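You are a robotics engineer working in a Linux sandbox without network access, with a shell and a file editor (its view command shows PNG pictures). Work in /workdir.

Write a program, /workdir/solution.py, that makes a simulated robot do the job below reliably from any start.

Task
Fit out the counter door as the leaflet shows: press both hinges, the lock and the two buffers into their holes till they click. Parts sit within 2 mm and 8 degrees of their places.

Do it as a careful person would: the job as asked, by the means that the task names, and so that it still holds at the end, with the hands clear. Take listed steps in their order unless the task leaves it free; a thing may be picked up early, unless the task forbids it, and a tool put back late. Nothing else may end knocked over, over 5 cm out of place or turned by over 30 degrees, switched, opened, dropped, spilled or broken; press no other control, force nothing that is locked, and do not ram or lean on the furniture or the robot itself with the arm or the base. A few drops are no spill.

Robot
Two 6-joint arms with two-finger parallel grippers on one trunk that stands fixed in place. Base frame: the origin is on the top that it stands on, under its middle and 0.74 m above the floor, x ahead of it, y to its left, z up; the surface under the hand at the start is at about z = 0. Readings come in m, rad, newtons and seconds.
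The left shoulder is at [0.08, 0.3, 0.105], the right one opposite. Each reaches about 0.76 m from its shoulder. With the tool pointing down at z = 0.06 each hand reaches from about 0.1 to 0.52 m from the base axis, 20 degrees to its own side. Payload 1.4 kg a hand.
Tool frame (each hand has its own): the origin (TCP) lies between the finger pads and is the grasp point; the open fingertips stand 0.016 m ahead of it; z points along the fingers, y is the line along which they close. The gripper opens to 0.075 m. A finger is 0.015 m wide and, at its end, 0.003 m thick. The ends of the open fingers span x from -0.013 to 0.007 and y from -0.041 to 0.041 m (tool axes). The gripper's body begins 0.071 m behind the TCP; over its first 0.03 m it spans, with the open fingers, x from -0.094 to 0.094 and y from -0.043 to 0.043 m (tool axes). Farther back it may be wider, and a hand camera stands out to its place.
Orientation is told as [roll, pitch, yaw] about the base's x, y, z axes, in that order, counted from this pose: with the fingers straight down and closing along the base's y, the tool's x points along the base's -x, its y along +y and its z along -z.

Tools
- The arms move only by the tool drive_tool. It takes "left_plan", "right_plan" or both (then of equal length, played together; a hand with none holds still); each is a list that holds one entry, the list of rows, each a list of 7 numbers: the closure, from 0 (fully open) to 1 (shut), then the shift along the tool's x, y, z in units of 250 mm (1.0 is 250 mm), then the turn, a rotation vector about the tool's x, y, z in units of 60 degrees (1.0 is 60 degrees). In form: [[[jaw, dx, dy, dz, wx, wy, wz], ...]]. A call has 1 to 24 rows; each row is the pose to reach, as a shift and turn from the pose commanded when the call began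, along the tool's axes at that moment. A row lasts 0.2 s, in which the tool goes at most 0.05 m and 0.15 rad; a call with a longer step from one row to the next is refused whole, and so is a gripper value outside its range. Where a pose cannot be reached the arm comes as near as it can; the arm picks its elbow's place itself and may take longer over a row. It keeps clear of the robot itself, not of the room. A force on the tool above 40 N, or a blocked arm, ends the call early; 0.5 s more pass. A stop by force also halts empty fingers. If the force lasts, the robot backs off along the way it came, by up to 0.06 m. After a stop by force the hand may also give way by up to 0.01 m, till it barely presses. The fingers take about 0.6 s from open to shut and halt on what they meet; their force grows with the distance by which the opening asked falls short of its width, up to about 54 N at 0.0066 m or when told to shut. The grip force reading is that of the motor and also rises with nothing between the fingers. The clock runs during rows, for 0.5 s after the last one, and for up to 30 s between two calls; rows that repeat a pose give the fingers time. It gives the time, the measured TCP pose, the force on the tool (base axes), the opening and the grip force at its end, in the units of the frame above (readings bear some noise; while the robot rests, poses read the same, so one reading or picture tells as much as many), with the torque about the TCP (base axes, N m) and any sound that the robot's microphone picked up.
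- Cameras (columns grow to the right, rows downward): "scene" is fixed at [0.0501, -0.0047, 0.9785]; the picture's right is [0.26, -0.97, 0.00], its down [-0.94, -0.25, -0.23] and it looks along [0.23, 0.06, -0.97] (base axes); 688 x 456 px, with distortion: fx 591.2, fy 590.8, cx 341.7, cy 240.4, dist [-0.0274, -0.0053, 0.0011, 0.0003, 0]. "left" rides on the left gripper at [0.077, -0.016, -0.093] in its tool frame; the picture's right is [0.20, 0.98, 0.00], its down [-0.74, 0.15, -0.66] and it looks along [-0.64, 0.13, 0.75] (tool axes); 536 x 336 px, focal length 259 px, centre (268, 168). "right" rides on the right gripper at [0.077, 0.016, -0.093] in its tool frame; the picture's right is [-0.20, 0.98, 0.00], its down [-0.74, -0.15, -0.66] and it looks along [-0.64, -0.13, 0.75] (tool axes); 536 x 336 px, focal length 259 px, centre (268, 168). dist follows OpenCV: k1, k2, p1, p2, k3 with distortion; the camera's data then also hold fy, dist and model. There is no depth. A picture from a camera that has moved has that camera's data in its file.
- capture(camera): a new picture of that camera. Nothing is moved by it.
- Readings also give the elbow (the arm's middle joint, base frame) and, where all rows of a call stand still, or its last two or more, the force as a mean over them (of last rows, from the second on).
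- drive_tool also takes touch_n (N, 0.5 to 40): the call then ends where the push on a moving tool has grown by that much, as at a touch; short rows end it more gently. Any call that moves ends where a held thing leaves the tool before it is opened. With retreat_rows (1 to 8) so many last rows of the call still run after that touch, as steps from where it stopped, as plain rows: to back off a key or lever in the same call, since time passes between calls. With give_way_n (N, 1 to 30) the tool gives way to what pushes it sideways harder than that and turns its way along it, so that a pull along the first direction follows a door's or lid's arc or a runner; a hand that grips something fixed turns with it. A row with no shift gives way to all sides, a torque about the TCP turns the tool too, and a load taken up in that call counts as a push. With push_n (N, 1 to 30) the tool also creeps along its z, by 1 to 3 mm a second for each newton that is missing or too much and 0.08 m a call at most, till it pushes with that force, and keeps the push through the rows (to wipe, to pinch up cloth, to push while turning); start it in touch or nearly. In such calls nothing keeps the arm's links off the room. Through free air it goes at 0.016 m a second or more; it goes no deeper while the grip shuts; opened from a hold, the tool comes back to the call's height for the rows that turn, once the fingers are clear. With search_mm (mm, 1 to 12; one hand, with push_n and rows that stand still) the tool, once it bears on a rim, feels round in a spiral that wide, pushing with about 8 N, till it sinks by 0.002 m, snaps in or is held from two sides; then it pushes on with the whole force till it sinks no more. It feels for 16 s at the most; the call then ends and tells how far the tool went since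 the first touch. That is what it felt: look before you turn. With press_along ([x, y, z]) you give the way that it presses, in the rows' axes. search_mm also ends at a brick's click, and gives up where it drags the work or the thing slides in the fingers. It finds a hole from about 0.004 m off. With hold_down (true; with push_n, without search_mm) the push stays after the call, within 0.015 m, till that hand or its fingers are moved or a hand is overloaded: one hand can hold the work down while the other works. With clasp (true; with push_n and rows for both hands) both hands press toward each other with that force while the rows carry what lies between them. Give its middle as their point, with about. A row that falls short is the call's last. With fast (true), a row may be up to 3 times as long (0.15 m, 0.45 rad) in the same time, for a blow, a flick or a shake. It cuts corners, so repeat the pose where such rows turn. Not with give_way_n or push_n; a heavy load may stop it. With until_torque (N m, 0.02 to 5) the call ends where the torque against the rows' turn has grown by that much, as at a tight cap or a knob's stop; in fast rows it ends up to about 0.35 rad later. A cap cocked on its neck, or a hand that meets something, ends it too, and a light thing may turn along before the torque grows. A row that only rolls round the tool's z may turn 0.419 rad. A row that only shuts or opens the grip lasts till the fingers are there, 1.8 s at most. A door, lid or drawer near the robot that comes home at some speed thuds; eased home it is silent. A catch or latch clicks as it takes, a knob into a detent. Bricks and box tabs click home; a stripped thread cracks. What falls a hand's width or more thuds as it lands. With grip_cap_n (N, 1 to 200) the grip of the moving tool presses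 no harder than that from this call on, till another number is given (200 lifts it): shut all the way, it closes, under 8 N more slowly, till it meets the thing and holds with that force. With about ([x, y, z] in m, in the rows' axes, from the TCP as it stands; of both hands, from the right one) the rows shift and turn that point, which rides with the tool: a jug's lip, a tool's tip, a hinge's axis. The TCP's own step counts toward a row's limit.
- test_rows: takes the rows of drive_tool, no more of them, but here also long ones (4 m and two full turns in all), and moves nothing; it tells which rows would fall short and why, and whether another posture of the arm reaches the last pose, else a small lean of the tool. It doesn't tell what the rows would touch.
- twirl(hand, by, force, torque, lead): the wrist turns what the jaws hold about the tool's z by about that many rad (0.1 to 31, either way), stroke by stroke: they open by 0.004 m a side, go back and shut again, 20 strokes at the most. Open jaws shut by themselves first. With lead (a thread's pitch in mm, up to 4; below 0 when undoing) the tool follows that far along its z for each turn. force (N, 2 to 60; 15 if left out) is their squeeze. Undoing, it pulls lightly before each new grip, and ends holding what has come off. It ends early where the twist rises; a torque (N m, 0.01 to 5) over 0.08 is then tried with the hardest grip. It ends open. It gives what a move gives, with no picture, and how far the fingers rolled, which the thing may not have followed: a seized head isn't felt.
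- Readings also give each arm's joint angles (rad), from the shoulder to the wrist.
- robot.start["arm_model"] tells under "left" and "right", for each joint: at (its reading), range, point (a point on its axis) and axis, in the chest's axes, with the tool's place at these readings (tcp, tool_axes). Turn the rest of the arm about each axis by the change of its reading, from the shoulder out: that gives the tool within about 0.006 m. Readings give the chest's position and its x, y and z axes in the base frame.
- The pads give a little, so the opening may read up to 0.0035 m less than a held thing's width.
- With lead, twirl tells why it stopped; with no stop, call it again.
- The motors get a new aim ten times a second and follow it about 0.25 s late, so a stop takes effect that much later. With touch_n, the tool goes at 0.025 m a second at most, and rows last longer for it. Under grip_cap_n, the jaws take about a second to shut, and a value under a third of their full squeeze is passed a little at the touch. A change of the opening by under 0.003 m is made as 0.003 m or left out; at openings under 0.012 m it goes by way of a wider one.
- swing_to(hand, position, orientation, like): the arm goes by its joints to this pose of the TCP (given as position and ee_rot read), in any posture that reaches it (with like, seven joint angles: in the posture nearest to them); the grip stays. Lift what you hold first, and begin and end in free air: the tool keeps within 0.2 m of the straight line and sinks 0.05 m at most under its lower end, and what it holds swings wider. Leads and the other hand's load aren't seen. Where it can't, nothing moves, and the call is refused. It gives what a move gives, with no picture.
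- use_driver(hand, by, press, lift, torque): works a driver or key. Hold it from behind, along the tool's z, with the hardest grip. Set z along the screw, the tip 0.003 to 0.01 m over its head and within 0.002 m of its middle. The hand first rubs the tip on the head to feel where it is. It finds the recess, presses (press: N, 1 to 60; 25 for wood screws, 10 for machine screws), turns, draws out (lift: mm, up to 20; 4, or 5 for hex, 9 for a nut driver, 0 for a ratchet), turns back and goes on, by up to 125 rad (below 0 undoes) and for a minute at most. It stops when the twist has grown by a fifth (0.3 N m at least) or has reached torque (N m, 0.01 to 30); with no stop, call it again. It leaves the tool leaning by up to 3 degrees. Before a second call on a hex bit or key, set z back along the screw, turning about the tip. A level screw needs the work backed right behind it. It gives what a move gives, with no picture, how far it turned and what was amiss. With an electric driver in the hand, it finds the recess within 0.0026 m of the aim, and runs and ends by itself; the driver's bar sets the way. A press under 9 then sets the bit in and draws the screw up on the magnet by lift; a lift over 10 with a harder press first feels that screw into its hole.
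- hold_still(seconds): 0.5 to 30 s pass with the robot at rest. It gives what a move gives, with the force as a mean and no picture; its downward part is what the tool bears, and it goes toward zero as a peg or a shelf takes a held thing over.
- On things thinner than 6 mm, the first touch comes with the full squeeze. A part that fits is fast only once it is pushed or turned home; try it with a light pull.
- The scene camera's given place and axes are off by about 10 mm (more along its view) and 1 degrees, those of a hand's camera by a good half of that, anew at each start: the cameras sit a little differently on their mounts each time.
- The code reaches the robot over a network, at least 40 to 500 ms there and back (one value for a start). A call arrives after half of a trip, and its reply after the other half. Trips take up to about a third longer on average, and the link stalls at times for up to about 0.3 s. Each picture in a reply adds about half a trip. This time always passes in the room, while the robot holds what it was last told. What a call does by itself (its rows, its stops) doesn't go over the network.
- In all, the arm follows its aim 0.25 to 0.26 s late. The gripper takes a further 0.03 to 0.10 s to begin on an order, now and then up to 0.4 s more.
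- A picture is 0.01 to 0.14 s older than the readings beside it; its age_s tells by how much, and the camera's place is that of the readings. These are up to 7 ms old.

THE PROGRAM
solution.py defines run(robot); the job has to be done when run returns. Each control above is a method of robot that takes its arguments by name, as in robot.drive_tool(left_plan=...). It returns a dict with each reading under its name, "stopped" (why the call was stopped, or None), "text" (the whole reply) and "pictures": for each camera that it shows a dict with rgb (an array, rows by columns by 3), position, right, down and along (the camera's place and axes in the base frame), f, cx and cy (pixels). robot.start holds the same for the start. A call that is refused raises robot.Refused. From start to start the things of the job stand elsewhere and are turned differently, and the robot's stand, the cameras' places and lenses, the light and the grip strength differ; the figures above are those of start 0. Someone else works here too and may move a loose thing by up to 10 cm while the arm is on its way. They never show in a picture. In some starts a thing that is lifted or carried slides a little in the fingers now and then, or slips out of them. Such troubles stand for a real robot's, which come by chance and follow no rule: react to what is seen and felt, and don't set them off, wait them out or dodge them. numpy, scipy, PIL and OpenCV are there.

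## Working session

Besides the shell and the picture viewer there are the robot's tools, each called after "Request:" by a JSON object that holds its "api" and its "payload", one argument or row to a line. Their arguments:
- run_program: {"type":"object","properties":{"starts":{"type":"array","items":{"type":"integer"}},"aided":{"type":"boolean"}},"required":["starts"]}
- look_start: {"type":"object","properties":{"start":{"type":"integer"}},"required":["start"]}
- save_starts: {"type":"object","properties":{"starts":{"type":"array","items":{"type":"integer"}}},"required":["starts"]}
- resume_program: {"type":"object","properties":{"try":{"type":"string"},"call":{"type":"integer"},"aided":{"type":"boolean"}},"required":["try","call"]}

Start 0 reads:
clock: 0.0
left_position: [0.3984, 0.2943, 0.1127]
left_ee_rot: [-0.012, 0.007, 0.011]
left_ft_force: [-0.3, -0.2, -0.2]
left_moment: [0.0, -0.01, -0.01]
left_width: 0.075
left_finger_force: 0.1
left_joint angles: [0.009, 0.438, 0.0, 1.339, 1.372, 1.559, 0.019]
left_elbow: [0.1921, 0.2989, 0.3441]
right_position: [0.3978, -0.2932, 0.1214]
right_ee_rot: [0.014, 0.019, -0.009]
right_ft_force: [0.9, -0.8, -0.2]
right_moment: [0.01, 0.01, 0.0]
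right_width: 0.075
right_finger_force: 0.1
right_joint angles: [0.01, 0.45, 0.0, 1.29, 1.421, 1.557, 0.019]
right_elbow: [0.1949, -0.2991, 0.343]
chest position: [-0.0, -0.0, 0.105]
chest axes: [[1.0, 0.0, 0.0], [0.0, 1.0, 0.0], [0.0, 0.0, 1.0]]
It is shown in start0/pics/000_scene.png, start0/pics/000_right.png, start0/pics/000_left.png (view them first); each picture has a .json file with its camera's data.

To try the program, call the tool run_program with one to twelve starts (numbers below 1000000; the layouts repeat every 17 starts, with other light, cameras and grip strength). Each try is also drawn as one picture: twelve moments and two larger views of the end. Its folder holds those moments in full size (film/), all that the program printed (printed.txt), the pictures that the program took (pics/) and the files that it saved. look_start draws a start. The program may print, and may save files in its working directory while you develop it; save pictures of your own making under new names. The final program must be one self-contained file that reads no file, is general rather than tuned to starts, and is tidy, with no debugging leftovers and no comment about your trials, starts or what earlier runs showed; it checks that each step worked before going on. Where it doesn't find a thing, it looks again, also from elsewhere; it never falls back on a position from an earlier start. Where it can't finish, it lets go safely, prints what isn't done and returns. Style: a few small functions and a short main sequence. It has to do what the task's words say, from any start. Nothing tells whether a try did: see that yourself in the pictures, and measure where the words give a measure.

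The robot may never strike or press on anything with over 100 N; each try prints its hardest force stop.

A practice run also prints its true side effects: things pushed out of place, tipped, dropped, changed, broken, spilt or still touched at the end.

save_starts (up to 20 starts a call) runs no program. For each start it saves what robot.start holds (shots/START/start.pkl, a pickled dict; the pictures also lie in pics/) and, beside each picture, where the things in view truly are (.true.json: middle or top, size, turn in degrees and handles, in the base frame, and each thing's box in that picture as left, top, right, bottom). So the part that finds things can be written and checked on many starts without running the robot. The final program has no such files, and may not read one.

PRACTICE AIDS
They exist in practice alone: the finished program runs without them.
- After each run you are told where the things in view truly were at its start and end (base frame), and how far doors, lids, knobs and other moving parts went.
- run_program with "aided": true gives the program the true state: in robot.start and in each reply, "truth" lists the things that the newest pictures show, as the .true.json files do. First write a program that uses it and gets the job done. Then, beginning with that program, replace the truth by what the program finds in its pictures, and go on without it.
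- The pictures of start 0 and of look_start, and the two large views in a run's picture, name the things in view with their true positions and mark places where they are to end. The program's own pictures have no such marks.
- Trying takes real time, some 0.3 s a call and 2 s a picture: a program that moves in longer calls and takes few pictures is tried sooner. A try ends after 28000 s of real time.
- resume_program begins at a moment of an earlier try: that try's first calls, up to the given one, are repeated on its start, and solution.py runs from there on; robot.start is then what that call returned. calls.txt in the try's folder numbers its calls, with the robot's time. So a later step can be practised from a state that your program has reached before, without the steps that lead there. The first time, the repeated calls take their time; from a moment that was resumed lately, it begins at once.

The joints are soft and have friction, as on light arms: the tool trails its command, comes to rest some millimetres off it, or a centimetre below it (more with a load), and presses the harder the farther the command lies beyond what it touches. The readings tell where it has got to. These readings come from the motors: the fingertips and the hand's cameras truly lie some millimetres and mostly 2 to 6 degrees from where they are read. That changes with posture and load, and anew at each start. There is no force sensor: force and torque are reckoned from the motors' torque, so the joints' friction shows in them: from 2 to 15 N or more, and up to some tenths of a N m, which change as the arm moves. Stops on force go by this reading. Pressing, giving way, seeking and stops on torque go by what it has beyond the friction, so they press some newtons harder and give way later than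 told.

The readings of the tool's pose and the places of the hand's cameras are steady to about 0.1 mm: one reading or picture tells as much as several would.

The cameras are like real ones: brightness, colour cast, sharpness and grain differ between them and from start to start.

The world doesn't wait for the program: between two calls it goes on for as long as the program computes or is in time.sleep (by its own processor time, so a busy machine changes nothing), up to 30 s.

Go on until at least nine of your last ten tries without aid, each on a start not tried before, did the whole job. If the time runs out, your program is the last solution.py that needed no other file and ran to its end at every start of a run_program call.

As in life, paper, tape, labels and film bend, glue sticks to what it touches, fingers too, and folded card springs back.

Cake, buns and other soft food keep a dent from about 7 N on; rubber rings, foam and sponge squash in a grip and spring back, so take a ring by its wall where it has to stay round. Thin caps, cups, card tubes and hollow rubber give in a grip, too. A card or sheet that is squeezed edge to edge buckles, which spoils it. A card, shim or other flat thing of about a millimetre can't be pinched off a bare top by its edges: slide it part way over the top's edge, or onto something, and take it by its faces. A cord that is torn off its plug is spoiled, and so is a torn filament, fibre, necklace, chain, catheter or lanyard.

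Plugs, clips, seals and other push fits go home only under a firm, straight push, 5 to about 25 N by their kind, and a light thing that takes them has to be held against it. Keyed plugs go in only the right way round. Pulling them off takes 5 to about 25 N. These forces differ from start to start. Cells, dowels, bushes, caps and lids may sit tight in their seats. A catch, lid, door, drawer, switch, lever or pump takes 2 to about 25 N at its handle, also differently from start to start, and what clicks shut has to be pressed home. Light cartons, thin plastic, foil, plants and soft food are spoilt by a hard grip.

```bash
cd /workdir; ls -laR . | head -60; for f in start0/pics/*.json; do echo $f; cat $f; echo; done; nproc; free -g; python3 -V; pip list 2>/dev/null
```

```text
.:
total 16
drwxr-xr-x  4 agent agent 4096 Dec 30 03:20 .
drwxr-xr-x 22 root  root  4096 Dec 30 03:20 ..
drwxr-xr-x  2 agent agent 4096 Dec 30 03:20 pics
drwxr-xr-x  3 agent agent 4096 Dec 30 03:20 start0

./pics:
total 8
drwxr-xr-x 2 agent agent 4096 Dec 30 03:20 .
drwxr-xr-x 4 agent agent 4096 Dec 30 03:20 ..

./start0:
total 12
drwxr-xr-x 3 agent agent 4096 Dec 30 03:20 .
drwxr-xr-x 4 agent agent 4096 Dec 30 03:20 ..
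drwxr-xr-x 2 agent agent 4096 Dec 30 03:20 pics

./start0/pics:
total 872
drwxr-xr-x 2 agent agent   4096 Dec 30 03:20 .
drwxr-xr-x 3 agent agent   4096 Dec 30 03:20 ..
-rw-r--r-- 1 agent agent    198 Jan  1  1970 000_left.json
-rw-r--r-- 1 agent agent 198353 Jan  1  1970 000_left.png
-rw-r--r-- 1 agent agent    197 Jan  1  1970 000_right.json
-rw-r--r-- 1 agent agent 227574 Jan  1  1970 000_right.png
-rw-r--r-- 1 agent agent    278 Jan  1  1970 000_scene.json
-rw-r--r-- 1 agent agent 438457 Jan  1  1970 000_scene.png
start0/pics/000_left.json
{"position": [0.3209, 0.2792, 0.2066], "right": [-0.2122, 0.9772, -0.0097], "down": [0.7427, 0.1678, 0.6483], "along": [0.6352, 0.1304, -0.7613], "f": 259.4, "cx": 268.0, "cy": 168.0, "age_s": 0.03}
start0/pics/000_right.json
{"position": [0.3235, -0.2785, 0.2171], "right": [0.2128, 0.977, 0.009], "down": [0.7498, -0.1692, 0.6397], "along": [0.6265, -0.1294, -0.7686], "f": 259.4, "cx": 268.0, "cy": 168.0, "age_s": 0.02}
start0/pics/000_scene.json
{"position": [0.0501, -0.0047, 0.9785], "right": [0.2569, -0.9664, 0.0], "down": [-0.9395, -0.2498, -0.2342], "along": [0.2264, 0.0602, -0.9722], "f": 591.2, "cx": 341.7, "cy": 240.4, "fy": 590.8, "dist": [-0.0274, -0.0053, 0.0011, 0.0003, 0], "model": "radial", "age_s": 0.051}
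2
               total        used        free      shared  buff/cache   available
Mem:               3           0           3           0           0           3
Swap:              0           0           0
Python 3.13.15
```

View /workdir/start0/pics/000_scene.png

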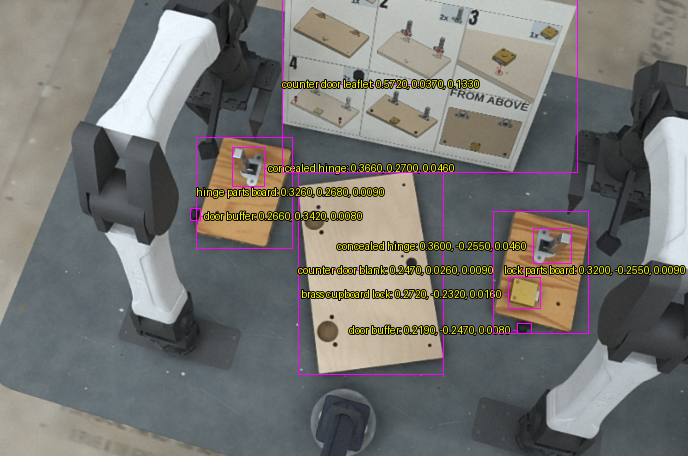

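View /workdir/start0/pics/000_right.png

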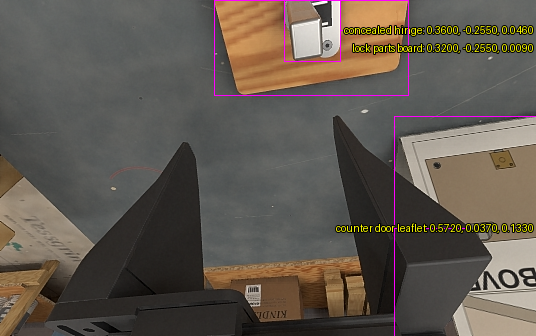

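View /workdir/start0/pics/000_left.png

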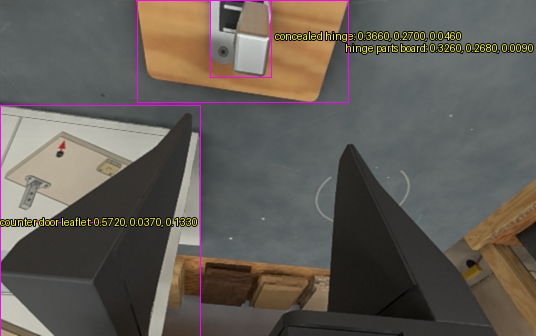

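Request:
{"api": "save_starts", "payload": {
  "starts": [0,1,2,3,4,5,6,7,8,9,10,11,12,13,14,15,16]
}}

```text
shots/0: start.pkl, pics/000_scene.true.json, pics/000_right.true.json, pics/000_left.true.json
shots/1: start.pkl, pics/000_scene.true.json, pics/000_right.true.json, pics/000_left.true.json
shots/2: start.pkl, pics/000_scene.true.json, pics/000_right.true.json, pics/000_left.true.json
shots/3: start.pkl, pics/000_scene.true.json, pics/000_right.true.json, pics/000_left.true.json
shots/4: start.pkl, pics/000_scene.true.json, pics/000_right.true.json, pics/000_left.true.json
shots/5: start.pkl, pics/000_scene.true.json, pics/000_right.true.json, pics/000_left.true.json
shots/6: start.pkl, pics/000_scene.true.json, pics/000_right.true.json, pics/000_left.true.json
shots/7: start.pkl, pics/000_scene.true.json, pics/000_right.true.json, pics/000_left.true.json
shots/8: start.pkl, pics/000_scene.true.json, pics/000_right.true.json, pics/000_left.true.json
shots/9: start.pkl, pics/000_scene.true.json, pics/000_right.true.json, pics/000_left.true.json
shots/10: start.pkl, pics/000_scene.true.json, pics/000_right.true.json, pics/000_left.true.json
shots/11: start.pkl, pics/000_scene.true.json, pics/000_right.true.json, pics/000_left.true.json
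shots/12: start.pkl, pics/000_scene.true.json, pics/000_right.true.json, pics/000_left.true.json
shots/13: start.pkl, pics/000_scene.true.json, pics/000_right.true.json, pics/000_left.true.json
shots/14: start.pkl, pics/000_scene.true.json, pics/000_right.true.json, pics/000_left.true.json
shots/15: start.pkl, pics/000_scene.true.json, pics/000_right.true.json, pics/000_left.true.json
shots/16: start.pkl, pics/000_scene.true.json, pics/000_right.true.json, pics/000_left.true.json
```

```bash
cd /workdir; ls -R shots/0; cat shots/0/pics/000_scene.true.json; echo; python3 -c "
import pickle, numpy as np, cv2, scipy
print(np.__version__, cv2.__version__, scipy.__version__)
s=pickle.load(open('shots/0/start.pkl','rb'))
for k,v in s.items():
    if k=='pictures':
        for c,p in v.items(): print(c,{a:(b if a!='rgb' else b.shape) for a,b in p.items()})
    else: print(k,':',v)
"
```

```text
shots/0:
pics
start.pkl

shots/0/pics:
000_left.json
000_left.png
000_left.true.json
000_right.json
000_right.png
000_right.true.json
000_scene.json
000_scene.png
000_scene.true.json
{"time_s": 0.0, "things": [{"name": "counter door blank", "centre": [0.247, 0.026, 0.009], "size": [0.32, 0.2, 0.018], "yaw": 22.0, "tilt": 0, "foot_top_z": [0.0, 0.018], "box": [298, 172, 443, 374]}, {"name": "concealed hinge", "centre": [0.366, 0.27, 0.046], "size": [0.062, 0.037, 0.08], "yaw": 2.0, "tilt": 1, "foot_top_z": [0.006, 0.086], "box": [232, 147, 264, 186]}, {"name": "concealed hinge", "centre": [0.36, -0.255, 0.046], "size": [0.062, 0.037, 0.08], "yaw": -180.0, "tilt": 1, "foot_top_z": [0.006, 0.086], "box": [533, 228, 571, 263]}, {"name": "brass cupboard lock", "centre": [0.272, -0.232, 0.016], "size": [0.04, 0.044, 0.03], "yaw": 0.0, "tilt": 0, "foot_top_z": [0.002, 0.031], "box": [508, 277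, 540, 308]}, {"name": "door buffer", "centre": [0.266, 0.342, 0.008], "size": [0.016, 0.016, 0.02], "yaw": -149.0, "tilt": 90, "foot_top_z": [0.0, 0.016], "box": [190, 208, 200, 220]}, {"name": "door buffer", "centre": [0.219, -0.247, 0.008], "size": [0.016, 0.016, 0.02], "yaw": 112.0, "tilt": 90, "foot_top_z": [0.0, 0.016], "box": [517, 323, 531, 333]}, {"name": "hinge parts board", "centre": [0.326, 0.268, 0.009], "size": [0.125, 0.18, 0.018], "yaw": -88.0, "tilt": 0, "foot_top_z": [0.0, 0.018], "box": [196, 137, 292, 248]}, {"name": "lock parts board", "centre": [0.32, -0.255, 0.009], "size": [0.125, 0.18, 0.018], "yaw": -90.0, "tilt": 0, "foot_top_z": [0.0, 0.018], "box": [493, 211, 588, 333]}, {"name": "counter door leaflet", "centre": [0.572, 0.037, 0.133], "size": [0.42, 0.193, 0.265], "yaw": -88.0, "tilt": 0, "foot_top_z": [0.0, 0.265], "box": [282, -3, 577, 172]}]}
2.3.5 4.12.0 1.16.1
stopped : None
text : clock: 0.0
left_position: [0.3984, 0.2943, 0.1127]
left_ee_rot: [-0.012, 0.007, 0.011]
left_ft_force: [-0.3, -0.2, -0.2]
left_moment: [0.0, -0.01, -0.01]
left_width: 0.075
left_finger_force: 0.1
left_joint angles: [0.009, 0.438, 0.0, 1.339, 1.372, 1.559, 0.019]
left_elbow: [0.1921, 0.2989, 0.3441]
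right_position: [0.3978, -0.2932, 0.1214]
right_ee_rot: [0.014, 0.019, -0.009]
right_ft_force: [0.9, -0.8, -0.2]
right_moment: [0.01, 0.01, 0.0]
right_width: 0.075
right_finger_force: 0.1
right_joint angles: [0.01, 0.45, 0.0, 1.29, 1.421, 1.557, 0.019]
right_elbow: [0.1949, -0.2991, 0.343]
chest position: [-0.0, -0.0, 0.105]
chest axes: [[1.0, 0.0, 0.0], [0.0, 1.0, 0.0], [0.0, 0.0, 1.0]]
clock : 0.0
left_position : [0.3984, 0.2943, 0.1127]
left_ee_rot : [-0.012, 0.007, 0.011]
left_ft_force : [-0.3, -0.2, -0.2]
left_moment : [0.0, -0.01, -0.01]
left_width : 0.075
left_finger_force : 0.1
left_joint angles : [0.009, 0.438, 0.0, 1.339, 1.372, 1.559, 0.019]
left_elbow : [0.1921, 0.2989, 0.3441]
right_position : [0.3978, -0.2932, 0.1214]
right_ee_rot : [0.014, 0.019, -0.009]
right_ft_force : [0.9, -0.8, -0.2]
right_moment : [0.01, 0.01, 0.0]
right_width : 0.075
right_finger_force : 0.1
right_joint angles : [0.01, 0.45, 0.0, 1.29, 1.421, 1.557, 0.019]
right_elbow : [0.1949, -0.2991, 0.343]
chest position : [-0.0, -0.0, 0.105]
chest axes : [[1.0, 0.0, 0.0], [0.0, 1.0, 0.0], [0.0, 0.0, 1.0]]
scene {'position': array([ 0.0501, -0.0047,  0.9785]), 'right': array([ 0.2569, -0.9664,  0.    ]), 'down': array([-0.9395, -0.2498, -0.2342]), 'along': array([ 0.2264,  0.0602, -0.9722]), 'f': 591.2, 'cx': 341.7, 'cy': 240.4, 'fy': 590.8, 'dist': array([-0.0274, -0.0053,  0.0011,  0.0003,  0.    ]), 'model': 'radial', 'age_s': 0.051, 'rgb': (456, 688, 3)}
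right {'position': array([ 0.3235, -0.2785,  0.2171]), 'right': array([0.2128, 0.977 , 0.009 ]), 'down': array([ 0.7498, -0.1692,  0.6397]), 'along': array([ 0.6265, -0.1294, -0.7686]), 'f': 259.4, 'cx': 268.0, 'cy': 168.0, 'age_s': 0.02, 'rgb': (336, 536, 3)}
left {'position': array([0.3209, 0.2792, 0.2066]), 'right': array([-0.2122,  0.9772, -0.0097]), 'down': array([0.7427, 0.1678, 0.6483]), 'along': array([ 0.6352,  0.1304, -0.7613]), 'f': 259.4, 'cx': 268.0, 'cy': 168.0, 'age_s': 0.03, 'rgb': (336, 536, 3)}
arm_model : {'left': {'at': [0.00873, 0.4386, 0.0, 1.33814, 1.37235, 1.55893, 0.01955], 'range': [[-2.58309, 3.01942], [-1.53589, 2.05949], [0.0, 0.0], [0.03491, 3.05433], [-1.53589, 1.53589], [0.03491, 3.10669], [-2.05949, 2.05949]], 'point': [[0.06, 0.3, -0.0409], [0.08, 0.2998, 0.0], [0.08, 0.2998, 0.0], [0.1921, 0.2988, 0.239], [0.4442, 0.2966, 0.2476], [0.4831, 0.2963, 0.1733], [0.4434, 0.2962, 0.1383]], 'axis': [[0.0, 0.0, -1.0], [0.0087, 1.0, 0.0], [0.0, 0.0, 0.0], [0.0087, 1.0, 0.0], [0.0087, 1.0, 0.0], [0.9999, -0.0087, -0.0076], [0.0077, 0.0117, 0.9999]], 'slides': [False, False, False, False, False, False, False], 'tcp': [0.3984, 0.2942, 0.0077], 'tool_axes': [[-0.9999, -0.0108, 0.0078], [-0.0109, 0.9999, -0.0116], [-0.0077, -0.0117, -0.9999]]}, 'right': {'at': [0.01047, 0.45012, 0.0, 1.2891, 1.42122, 1.55718, 0.01902], 'range': [[-2.58309, 3.01942], [-1.53589, 2.05949], [0.0, 0.0], [0.03491, 3.05433], [-1.53589, 1.53589], [0.03491, 3.10669], [-2.05949, 2.05949]], 'point': [[0.06, -0.3, -0.0409], [0.08, -0.2998, 0.0], [0.08, -0.2998, 0.0], [0.1948, -0.2986, 0.2377], [0.4464, -0.2959, 0.2558], [0.4845, -0.2955, 0.1811], [0.4444, -0.2955, 0.1466]], 'axis': [[0.0, 0.0, 1.0], [-0.0105, 0.9999, 0.0], [0.0, 0.0, 0.0], [-0.0105, 0.9999, 0.0], [-0.0105, 0.9999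, 0.0], [-0.9998, -0.0105, 0.0187], [-0.0188, 0.0134, -0.9997]], 'slides': [False, False, False, False, False, False, False], 'tcp': [0.3979, -0.2933, 0.0164], 'tool_axes': [[-0.9998, 0.0086, 0.019], [0.0088, 0.9999, 0.0133], [-0.0188, 0.0134, -0.9997]]}}
```

```bash
cd /workdir; mkdir -p v; python3 -c "
import pickle, numpy as np, cv2, json
ims=[]
for i in range(17):
    s=pickle.load(open(f'shots/{i}/start.pkl','rb'))
    im=s['pictures']['scene']['rgb'][:,:,::-1].copy()
    cv2.putText(im,str(i),(10,30),0,1,(0,0,255),2)
    ims.append(im)
    t=json.load(open(f'shots/{i}/pics/000_scene.true.json'))
    print(i, s['pictures']['scene']['position'], s['pictures']['scene']['f'], s['left_position'], s['right_position'])
    for x in t['things']: print('   ',x['name'],x['centre'],x['size'],x['yaw'],x['tilt'])
ims.append(ims[0]*0)
for k in range(3):
    a=ims[k*6:k*6+6]
    cv2.imwrite(f'v/m{k}.png',np.vstack([np.hstack(a[0:2]),np.hstack(a[2:4]),np.hstack(a[4:6])]))
cv2.imwrite('v/s0.png',cv2.resize(ims[0],None,fx=2.5,fy=2.5,interpolation=cv2.INTER_CUBIC))
"
```

```text
0 [ 0.0501 -0.0047  0.9785] 591.2 [0.3984, 0.2943, 0.1127] [0.3978, -0.2932, 0.1214]
    counter door blank [0.247, 0.026, 0.009] [0.32, 0.2, 0.018] 22.0 0
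    concealed hinge [0.366, 0.27, 0.046] [0.062, 0.037, 0.08] 2.0 1
    concealed hinge [0.36, -0.255, 0.046] [0.062, 0.037, 0.08] -180.0 1
    brass cupboard lock [0.272, -0.232, 0.016] [0.04, 0.044, 0.03] 0.0 0
    door buffer [0.266, 0.342, 0.008] [0.016, 0.016, 0.02] -149.0 90
    door buffer [0.219, -0.247, 0.008] [0.016, 0.016, 0.02] 112.0 90
    hinge parts board [0.326, 0.268, 0.009] [0.125, 0.18, 0.018] -88.0 0
    lock parts board [0.32, -0.255, 0.009] [0.125, 0.18, 0.018] -90.0 0
    counter door leaflet [0.572, 0.037, 0.133] [0.42, 0.193, 0.265] -88.0 0
1 [0.0258 0.1881 0.9938] 527.3 [0.397, 0.293, 0.1133] [0.3989, -0.2933, 0.1213]
    counter door blank [0.286, 0.165, 0.009] [0.32, 0.2, 0.018] 155.0 0
    concealed hinge [0.555, 0.239, 0.046] [0.062, 0.037, 0.08] -44.0 1
    concealed hinge [0.18, -0.117, 0.046] [0.062, 0.037, 0.08] 135.0 1
    brass cupboard lock [0.108, 0.011, 0.015] [0.04, 0.044, 0.03] 76.0 4
    door buffer [0.55, 0.351, 0.008] [0.016, 0.016, 0.02] -66.0 90
    door buffer [0.179, -0.204, 0.008] [0.016, 0.016, 0.02] 101.0 90
    hinge parts board [0.527, 0.266, 0.009] [0.125, 0.18, 0.018] -134.0 0
    counter door leaflet [0.573, -0.032, 0.133] [0.42, 0.193, 0.265] -137.0 0
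    lock parts board [0.152, -0.088, 0.009] [0.125, 0.18, 0.018] -135.0 0
2 [0.0467 0.0608 1.0124] 624.0 [0.3972, 0.2936, 0.1128] [0.398, -0.294, 0.1215]
    counter door blank [0.28, 0.018, 0.009] [0.32, 0.2, 0.018] -92.0 0
    concealed hinge [0.388, 0.267, 0.046] [0.062, 0.037, 0.08] -1.0 1
    concealed hinge [0.328, -0.237, 0.046] [0.062, 0.037, 0.08] 176.0 1
    brass cupboard lock [0.321, -0.306, 0.016] [0.04, 0.044, 0.03] 166.0 5
    door buffer [0.393, -0.19, 0.008] [0.016, 0.016, 0.02] 110.0 90
    hinge parts board [0.348, 0.268, 0.009] [0.125, 0.18, 0.018] -91.0 0
    lock parts board [0.288, -0.234, 0.009] [0.125, 0.18, 0.018] -94.0 0
    counter door leaflet [0.569, -0.045, 0.133] [0.42, 0.193, 0.265] -91.0 0
3 [-0.0224 -0.0334  0.9882] 624.0 [0.3974, 0.2927, 0.1111] [0.3983, -0.2942, 0.121]
    counter door blank [0.254, 0.014, 0.009] [0.32, 0.2, 0.018] -24.0 0
    concealed hinge [0.377, 0.253, 0.046] [0.062, 0.037, 0.08] 2.0 1
    concealed hinge [0.36, -0.255, 0.046] [0.062, 0.037, 0.08] -180.0 1
    brass cupboard lock [0.272, -0.232, 0.016] [0.04, 0.044, 0.03] 0.0 0
    door buffer [0.265, 0.319, 0.01] [0.016, 0.016, 0.02] 12.0 180
    door buffer [0.326, -0.333, 0.008] [0.016, 0.016, 0.02] -106.0 90
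    hinge parts board [0.337, 0.251, 0.009] [0.125, 0.18, 0.018] -88.0 0
    lock parts board [0.32, -0.255, 0.009] [0.125, 0.18, 0.018] -90.0 0
    counter door leaflet [0.575, -0.049, 0.133] [0.42, 0.193, 0.265] -90.0 0
4 [-0.2022  0.7136  1.0351] 624.0 [0.3977, 0.2931, 0.1133] [0.3986, -0.2936, 0.122]
    counter door blank [0.279, -0.088, 0.009] [0.32, 0.2, 0.018] 12.0 0
    concealed hinge [0.379, 0.228, 0.046] [0.062, 0.037, 0.08] 6.0 1
    concealed hinge [0.384, -0.357, 0.046] [0.062, 0.037, 0.08] 161.0 1
    brass cupboard lock [0.308, -0.308, 0.016] [0.04, 0.044, 0.03] -19.0 0
    door buffer [0.257, 0.321, 0.008] [0.016, 0.016, 0.02] 164.0 90
    door buffer [0.212, -0.274, 0.008] [0.016, 0.016, 0.02] 72.0 90
    lock parts board [0.346, -0.344, 0.009] [0.125, 0.18, 0.018] -109.0 0
    hinge parts board [0.339, 0.224, 0.009] [0.125, 0.18, 0.018] -84.0 0
    counter door leaflet [0.568, -0.027, 0.133] [0.42, 0.193, 0.265] -90.0 0
5 [ 0.0683 -0.0043  0.9943] 550.7 [0.3982, 0.2931, 0.1142] [0.3971, -0.2938, 0.1223]
    counter door blank [0.255, -0.045, 0.009] [0.32, 0.2, 0.018] -172.0 0
    concealed hinge [0.397, 0.209, 0.046] [0.062, 0.037, 0.08] 12.0 1
    concealed hinge [0.362, -0.296, 0.046] [0.062, 0.037, 0.08] -179.0 1
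    brass cupboard lock [0.223, -0.239, 0.016] [0.04, 0.044, 0.03] 97.0 5
    door buffer [0.23, 0.3, 0.008] [0.016, 0.016, 0.02] -73.0 90
    door buffer [0.187, -0.308, 0.008] [0.016, 0.016, 0.02] 1.0 90
    lock parts board [0.322, -0.296, 0.009] [0.125, 0.18, 0.018] -89.0 0
    hinge parts board [0.358, 0.2, 0.009] [0.125, 0.18, 0.018] -78.0 0
    counter door leaflet [0.581, -0.04, 0.133] [0.42, 0.193, 0.265] -88.0 0
6 [-0.0503  0.0762  0.9762] 624.0 [0.3977, 0.2933, 0.1181] [0.3987, -0.2929, 0.122]
    counter door blank [0.288, -0.05, 0.009] [0.32, 0.2, 0.018] -94.0 0
    concealed hinge [0.37, 0.206, 0.046] [0.062, 0.037, 0.08] -3.0 1
    concealed hinge [0.385, -0.307, 0.046] [0.062, 0.037, 0.08] -178.0 1
    brass cupboard lock [0.296, -0.287, 0.016] [0.04, 0.044, 0.03] 2.0 0
    door buffer [0.301, 0.301, 0.008] [0.016, 0.016, 0.02] -75.0 90
    door buffer [0.423, -0.383, 0.008] [0.016, 0.016, 0.02] -70.0 90
    lock parts board [0.345, -0.308, 0.009] [0.125, 0.18, 0.018] -88.0 0
    hinge parts board [0.33, 0.208, 0.009] [0.125, 0.18, 0.018] -93.0 0
    counter door leaflet [0.571, 0.032, 0.133] [0.42, 0.193, 0.265] -91.0 0
7 [-0.0608  0.039   1.0001] 624.0 [0.3985, 0.2929, 0.1145] [0.3982, -0.2937, 0.1228]
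    counter door blank [0.252, -0.05, 0.009] [0.32, 0.2, 0.018] 89.0 0
    concealed hinge [0.358, 0.219, 0.046] [0.062, 0.037, 0.08] -11.0 1
    concealed hinge [0.36, -0.305, 0.046] [0.062, 0.037, 0.08] -180.0 1
    brass cupboard lock [0.272, -0.282, 0.016] [0.04, 0.044, 0.03] 0.0 0
    door buffer [0.233, 0.338, 0.008] [0.016, 0.016, 0.02] 1.0 90
    door buffer [0.27, -0.34, 0.019] [0.016, 0.016, 0.02] -90.0 0
    lock parts board [0.32, -0.305, 0.009] [0.125, 0.18, 0.018] -90.0 0
    hinge parts board [0.319, 0.226, 0.009] [0.125, 0.18, 0.018] -101.0 0
    counter door leaflet [0.57, -0.048, 0.133] [0.42, 0.193, 0.265] -93.0 0
8 [-0.0296  0.593   0.7492] 491.1 [0.3985, 0.2938, 0.1133] [0.3979, -0.2938, 0.1217]
    counter door blank [0.276, -0.047, 0.009] [0.32, 0.2, 0.018] 136.0 0
    concealed hinge [0.367, 0.232, 0.046] [0.062, 0.037, 0.08] 4.0 1
    concealed hinge [0.36, -0.305, 0.046] [0.062, 0.037, 0.08] -180.0 1
    brass cupboard lock [0.272, -0.282, 0.016] [0.04, 0.044, 0.03] 0.0 0
    door buffer [0.242, 0.34, 0.008] [0.016, 0.016, 0.02] 139.0 90
    door buffer [0.221, -0.36, 0.008] [0.016, 0.016, 0.02] -108.0 90
    lock parts board [0.32, -0.305, 0.009] [0.125, 0.18, 0.018] -90.0 0
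    hinge parts board [0.327, 0.229, 0.009] [0.125, 0.18, 0.018] -86.0 0
    counter door leaflet [0.575, -0.087, 0.133] [0.42, 0.193, 0.265] -90.0 0
9 [-0.0388  0.0871  0.9814] 560.1 [0.3978, 0.2936, 0.1035] [0.398, -0.2944, 0.122]
    counter door blank [0.317, -0.044, 0.009] [0.32, 0.2, 0.018] 85.0 0
    concealed hinge [0.381, 0.216, 0.046] [0.062, 0.037, 0.08] 4.0 1
    concealed hinge [0.379, -0.303, 0.046] [0.062, 0.037, 0.08] -173.0 1
    brass cupboard lock [0.288, -0.291, 0.016] [0.04, 0.044, 0.03] 7.0 0
    door buffer [0.424, -0.387, 0.011] [0.016, 0.016, 0.02] 57.0 125
    lock parts board [0.339, -0.308, 0.009] [0.125, 0.18, 0.018] -83.0 0
    hinge parts board [0.341, 0.212, 0.009] [0.125, 0.18, 0.018] -86.0 0
    counter door leaflet [0.578, -0.012, 0.133] [0.42, 0.193, 0.265] -89.0 0
10 [ 0.0292 -0.0309  1.0166] 624.0 [0.3984, 0.2937, 0.1134] [0.3984, -0.2939, 0.1223]
    counter door blank [0.255, -0.037, 0.009] [0.32, 0.2, 0.018] -94.0 0
    concealed hinge [0.367, 0.218, 0.046] [0.062, 0.037, 0.08] 0.0 1
    concealed hinge [0.357, -0.315, 0.046] [0.062, 0.037, 0.08] 177.0 1
    brass cupboard lock [0.27, -0.288, 0.016] [0.04, 0.044, 0.03] -3.0 0
    door buffer [0.329, 0.329, 0.008] [0.016, 0.016, 0.02] 42.0 90
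    door buffer [0.418, -0.352, 0.008] [0.016, 0.016, 0.02] 169.0 90
    lock parts board [0.317, -0.313, 0.009] [0.125, 0.18, 0.018] -93.0 0
    hinge parts board [0.327, 0.217, 0.009] [0.125, 0.18, 0.018] -90.0 0
    counter door leaflet [0.573, -0.038, 0.133] [0.42, 0.193, 0.265] -93.0 0
11 [ 0.052  -0.1806  0.9851] 579.6 [0.3978, 0.2929, 0.1124] [0.3986, -0.2934, 0.1215]
    counter door blank [0.253, 0.047, 0.009] [0.32, 0.2, 0.018] -86.0 0
    concealed hinge [0.216, 0.286, 0.04] [0.062, 0.037, 0.08] -128.0 0
    concealed hinge [0.361, -0.204, 0.046] [0.062, 0.037, 0.08] -180.0 1
    brass cupboard lock [0.273, -0.181, 0.016] [0.04, 0.044, 0.03] 0.0 0
    door buffer [0.213, 0.365, 0.008] [0.016, 0.016, 0.02] 68.0 90
    door buffer [0.408, -0.28, 0.008] [0.016, 0.016, 0.02] 125.0 90
    hinge parts board [0.326, 0.314, 0.009] [0.125, 0.18, 0.018] -94.0 0
    lock parts board [0.321, -0.204, 0.009] [0.125, 0.18, 0.018] -90.0 0
    counter door leaflet [0.574, 0.045, 0.133] [0.42, 0.193, 0.265] -88.0 0
12 [-0.357  -0.2434  0.6462] 615.9 [0.3981, 0.2939, 0.1107] [0.3793, -0.4067, 0.1197]
    counter door blank [0.265, 0.105, 0.009] [0.32, 0.2, 0.018] 146.0 0
    concealed hinge [0.637, 0.271, 0.01] [0.062, 0.037, 0.08] -168.0 106
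    concealed hinge [0.218, -0.192, 0.018] [0.062, 0.037, 0.08] -163.0 91
    brass cupboard lock [0.138, -0.076, 0.016] [0.04, 0.044, 0.03] -51.0 0
    door buffer [0.562, 0.34, 0.01] [0.016, 0.016, 0.02] -19.0 180
    door buffer [0.058, -0.078, 0.01] [0.016, 0.016, 0.02] 49.0 180
    hinge parts board [0.52, 0.279, 0.009] [0.125, 0.18, 0.018] -135.0 0
    counter door leaflet [0.521, -0.09, 0.133] [0.42, 0.193, 0.265] -134.0 0
    lock parts board [0.151, -0.128, 0.009] [0.125, 0.18, 0.018] -141.0 0
13 [ 0.0234 -0.1225  0.9945] 558.8 [0.398, 0.2935, 0.113] [0.3989, -0.2934, 0.1216]
    counter door blank [0.253, 0.053, 0.009] [0.32, 0.2, 0.018] -169.0 0
    concealed hinge [0.36, 0.315, 0.046] [0.062, 0.037, 0.08] 0.0 1
    concealed hinge [0.367, -0.243, 0.046] [0.062, 0.037, 0.08] 170.0 1
    brass cupboard lock [0.284, -0.206, 0.016] [0.04, 0.044, 0.03] -10.0 0
    door buffer [0.217, 0.359, 0.008] [0.016, 0.016, 0.02] 105.0 90
    door buffer [0.272, -0.262, 0.019] [0.016, 0.016, 0.02] -100.0 0
    hinge parts board [0.32, 0.315, 0.009] [0.125, 0.18, 0.018] -90.0 0
    lock parts board [0.328, -0.236, 0.009] [0.125, 0.18, 0.018] -100.0 0
    counter door leaflet [0.569, 0.035, 0.133] [0.42, 0.193, 0.265] -90.0 0
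14 [0.0191 0.1532 1.0028] 429.2 [0.3979, 0.2928, 0.1098] [0.398, -0.2944, 0.1208]
    counter door blank [0.3, 0.028, 0.009] [0.32, 0.2, 0.018] -3.0 0
    concealed hinge [0.36, 0.231, 0.046] [0.062, 0.037, 0.08] 0.0 1
    concealed hinge [0.36, -0.305, 0.046] [0.062, 0.037, 0.08] 180.0 1
    brass cupboard lock [0.221, -0.255, 0.015] [0.04, 0.044, 0.03] 28.0 5
    door buffer [0.209, -0.366, 0.008] [0.016, 0.016, 0.02] 144.0 90
    lock parts board [0.32, -0.305, 0.009] [0.125, 0.18, 0.018] -90.0 0
    hinge parts board [0.32, 0.23, 0.009] [0.125, 0.18, 0.018] -90.0 0
    counter door leaflet [0.577, -0.045, 0.133] [0.42, 0.193, 0.265] -90.0 0
15 [ 0.0667 -0.2701  0.9974] 560.8 [0.3978, 0.2939, 0.1136] [0.3977, -0.2931, 0.1222]
    counter door blank [0.265, -0.098, 0.009] [0.32, 0.2, 0.018] 15.0 0
    concealed hinge [0.379, 0.19, 0.046] [0.062, 0.037, 0.08] 30.0 1
    concealed hinge [0.41, -0.375, 0.018] [0.062, 0.037, 0.08] -127.0 91
    door buffer [0.214, 0.17, 0.008] [0.016, 0.016, 0.02] 34.0 90
    door buffer [0.295, -0.436, 0.008] [0.016, 0.016, 0.02] -141.0 90
    lock parts board [0.319, -0.364, 0.009] [0.125, 0.18, 0.018] -92.0 0
    hinge parts board [0.345, 0.17, 0.009] [0.125, 0.18, 0.018] -60.0 0
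    counter door leaflet [0.585, -0.095, 0.133] [0.42, 0.193, 0.265] -90.0 0
16 [-0.049  -0.023   0.9902] 601.6 [0.3992, 0.2936, 0.1123] [0.3982, -0.2944, 0.1208]
    counter door blank [0.25, -0.028, 0.009] [0.32, 0.2, 0.018] -175.0 0
    concealed hinge [0.351, 0.243, 0.046] [0.062, 0.037, 0.08] -7.0 1
    concealed hinge [0.36, -0.255, 0.046] [0.062, 0.037, 0.08] -180.0 1
    brass cupboard lock [0.272, -0.232, 0.016] [0.04, 0.044, 0.03] 0.0 0
    door buffer [0.267, 0.363, 0.008] [0.016, 0.016, 0.02] -157.0 90
    door buffer [0.361, -0.327, 0.008] [0.016, 0.016, 0.02] -126.0 90
    lock parts board [0.32, -0.255, 0.009] [0.125, 0.18, 0.018] -90.0 0
    hinge parts board [0.311, 0.247, 0.009] [0.125, 0.18, 0.018] -97.0 0
    counter door leaflet [0.577, -0.031, 0.133] [0.42, 0.193, 0.265] -91.0 0
```

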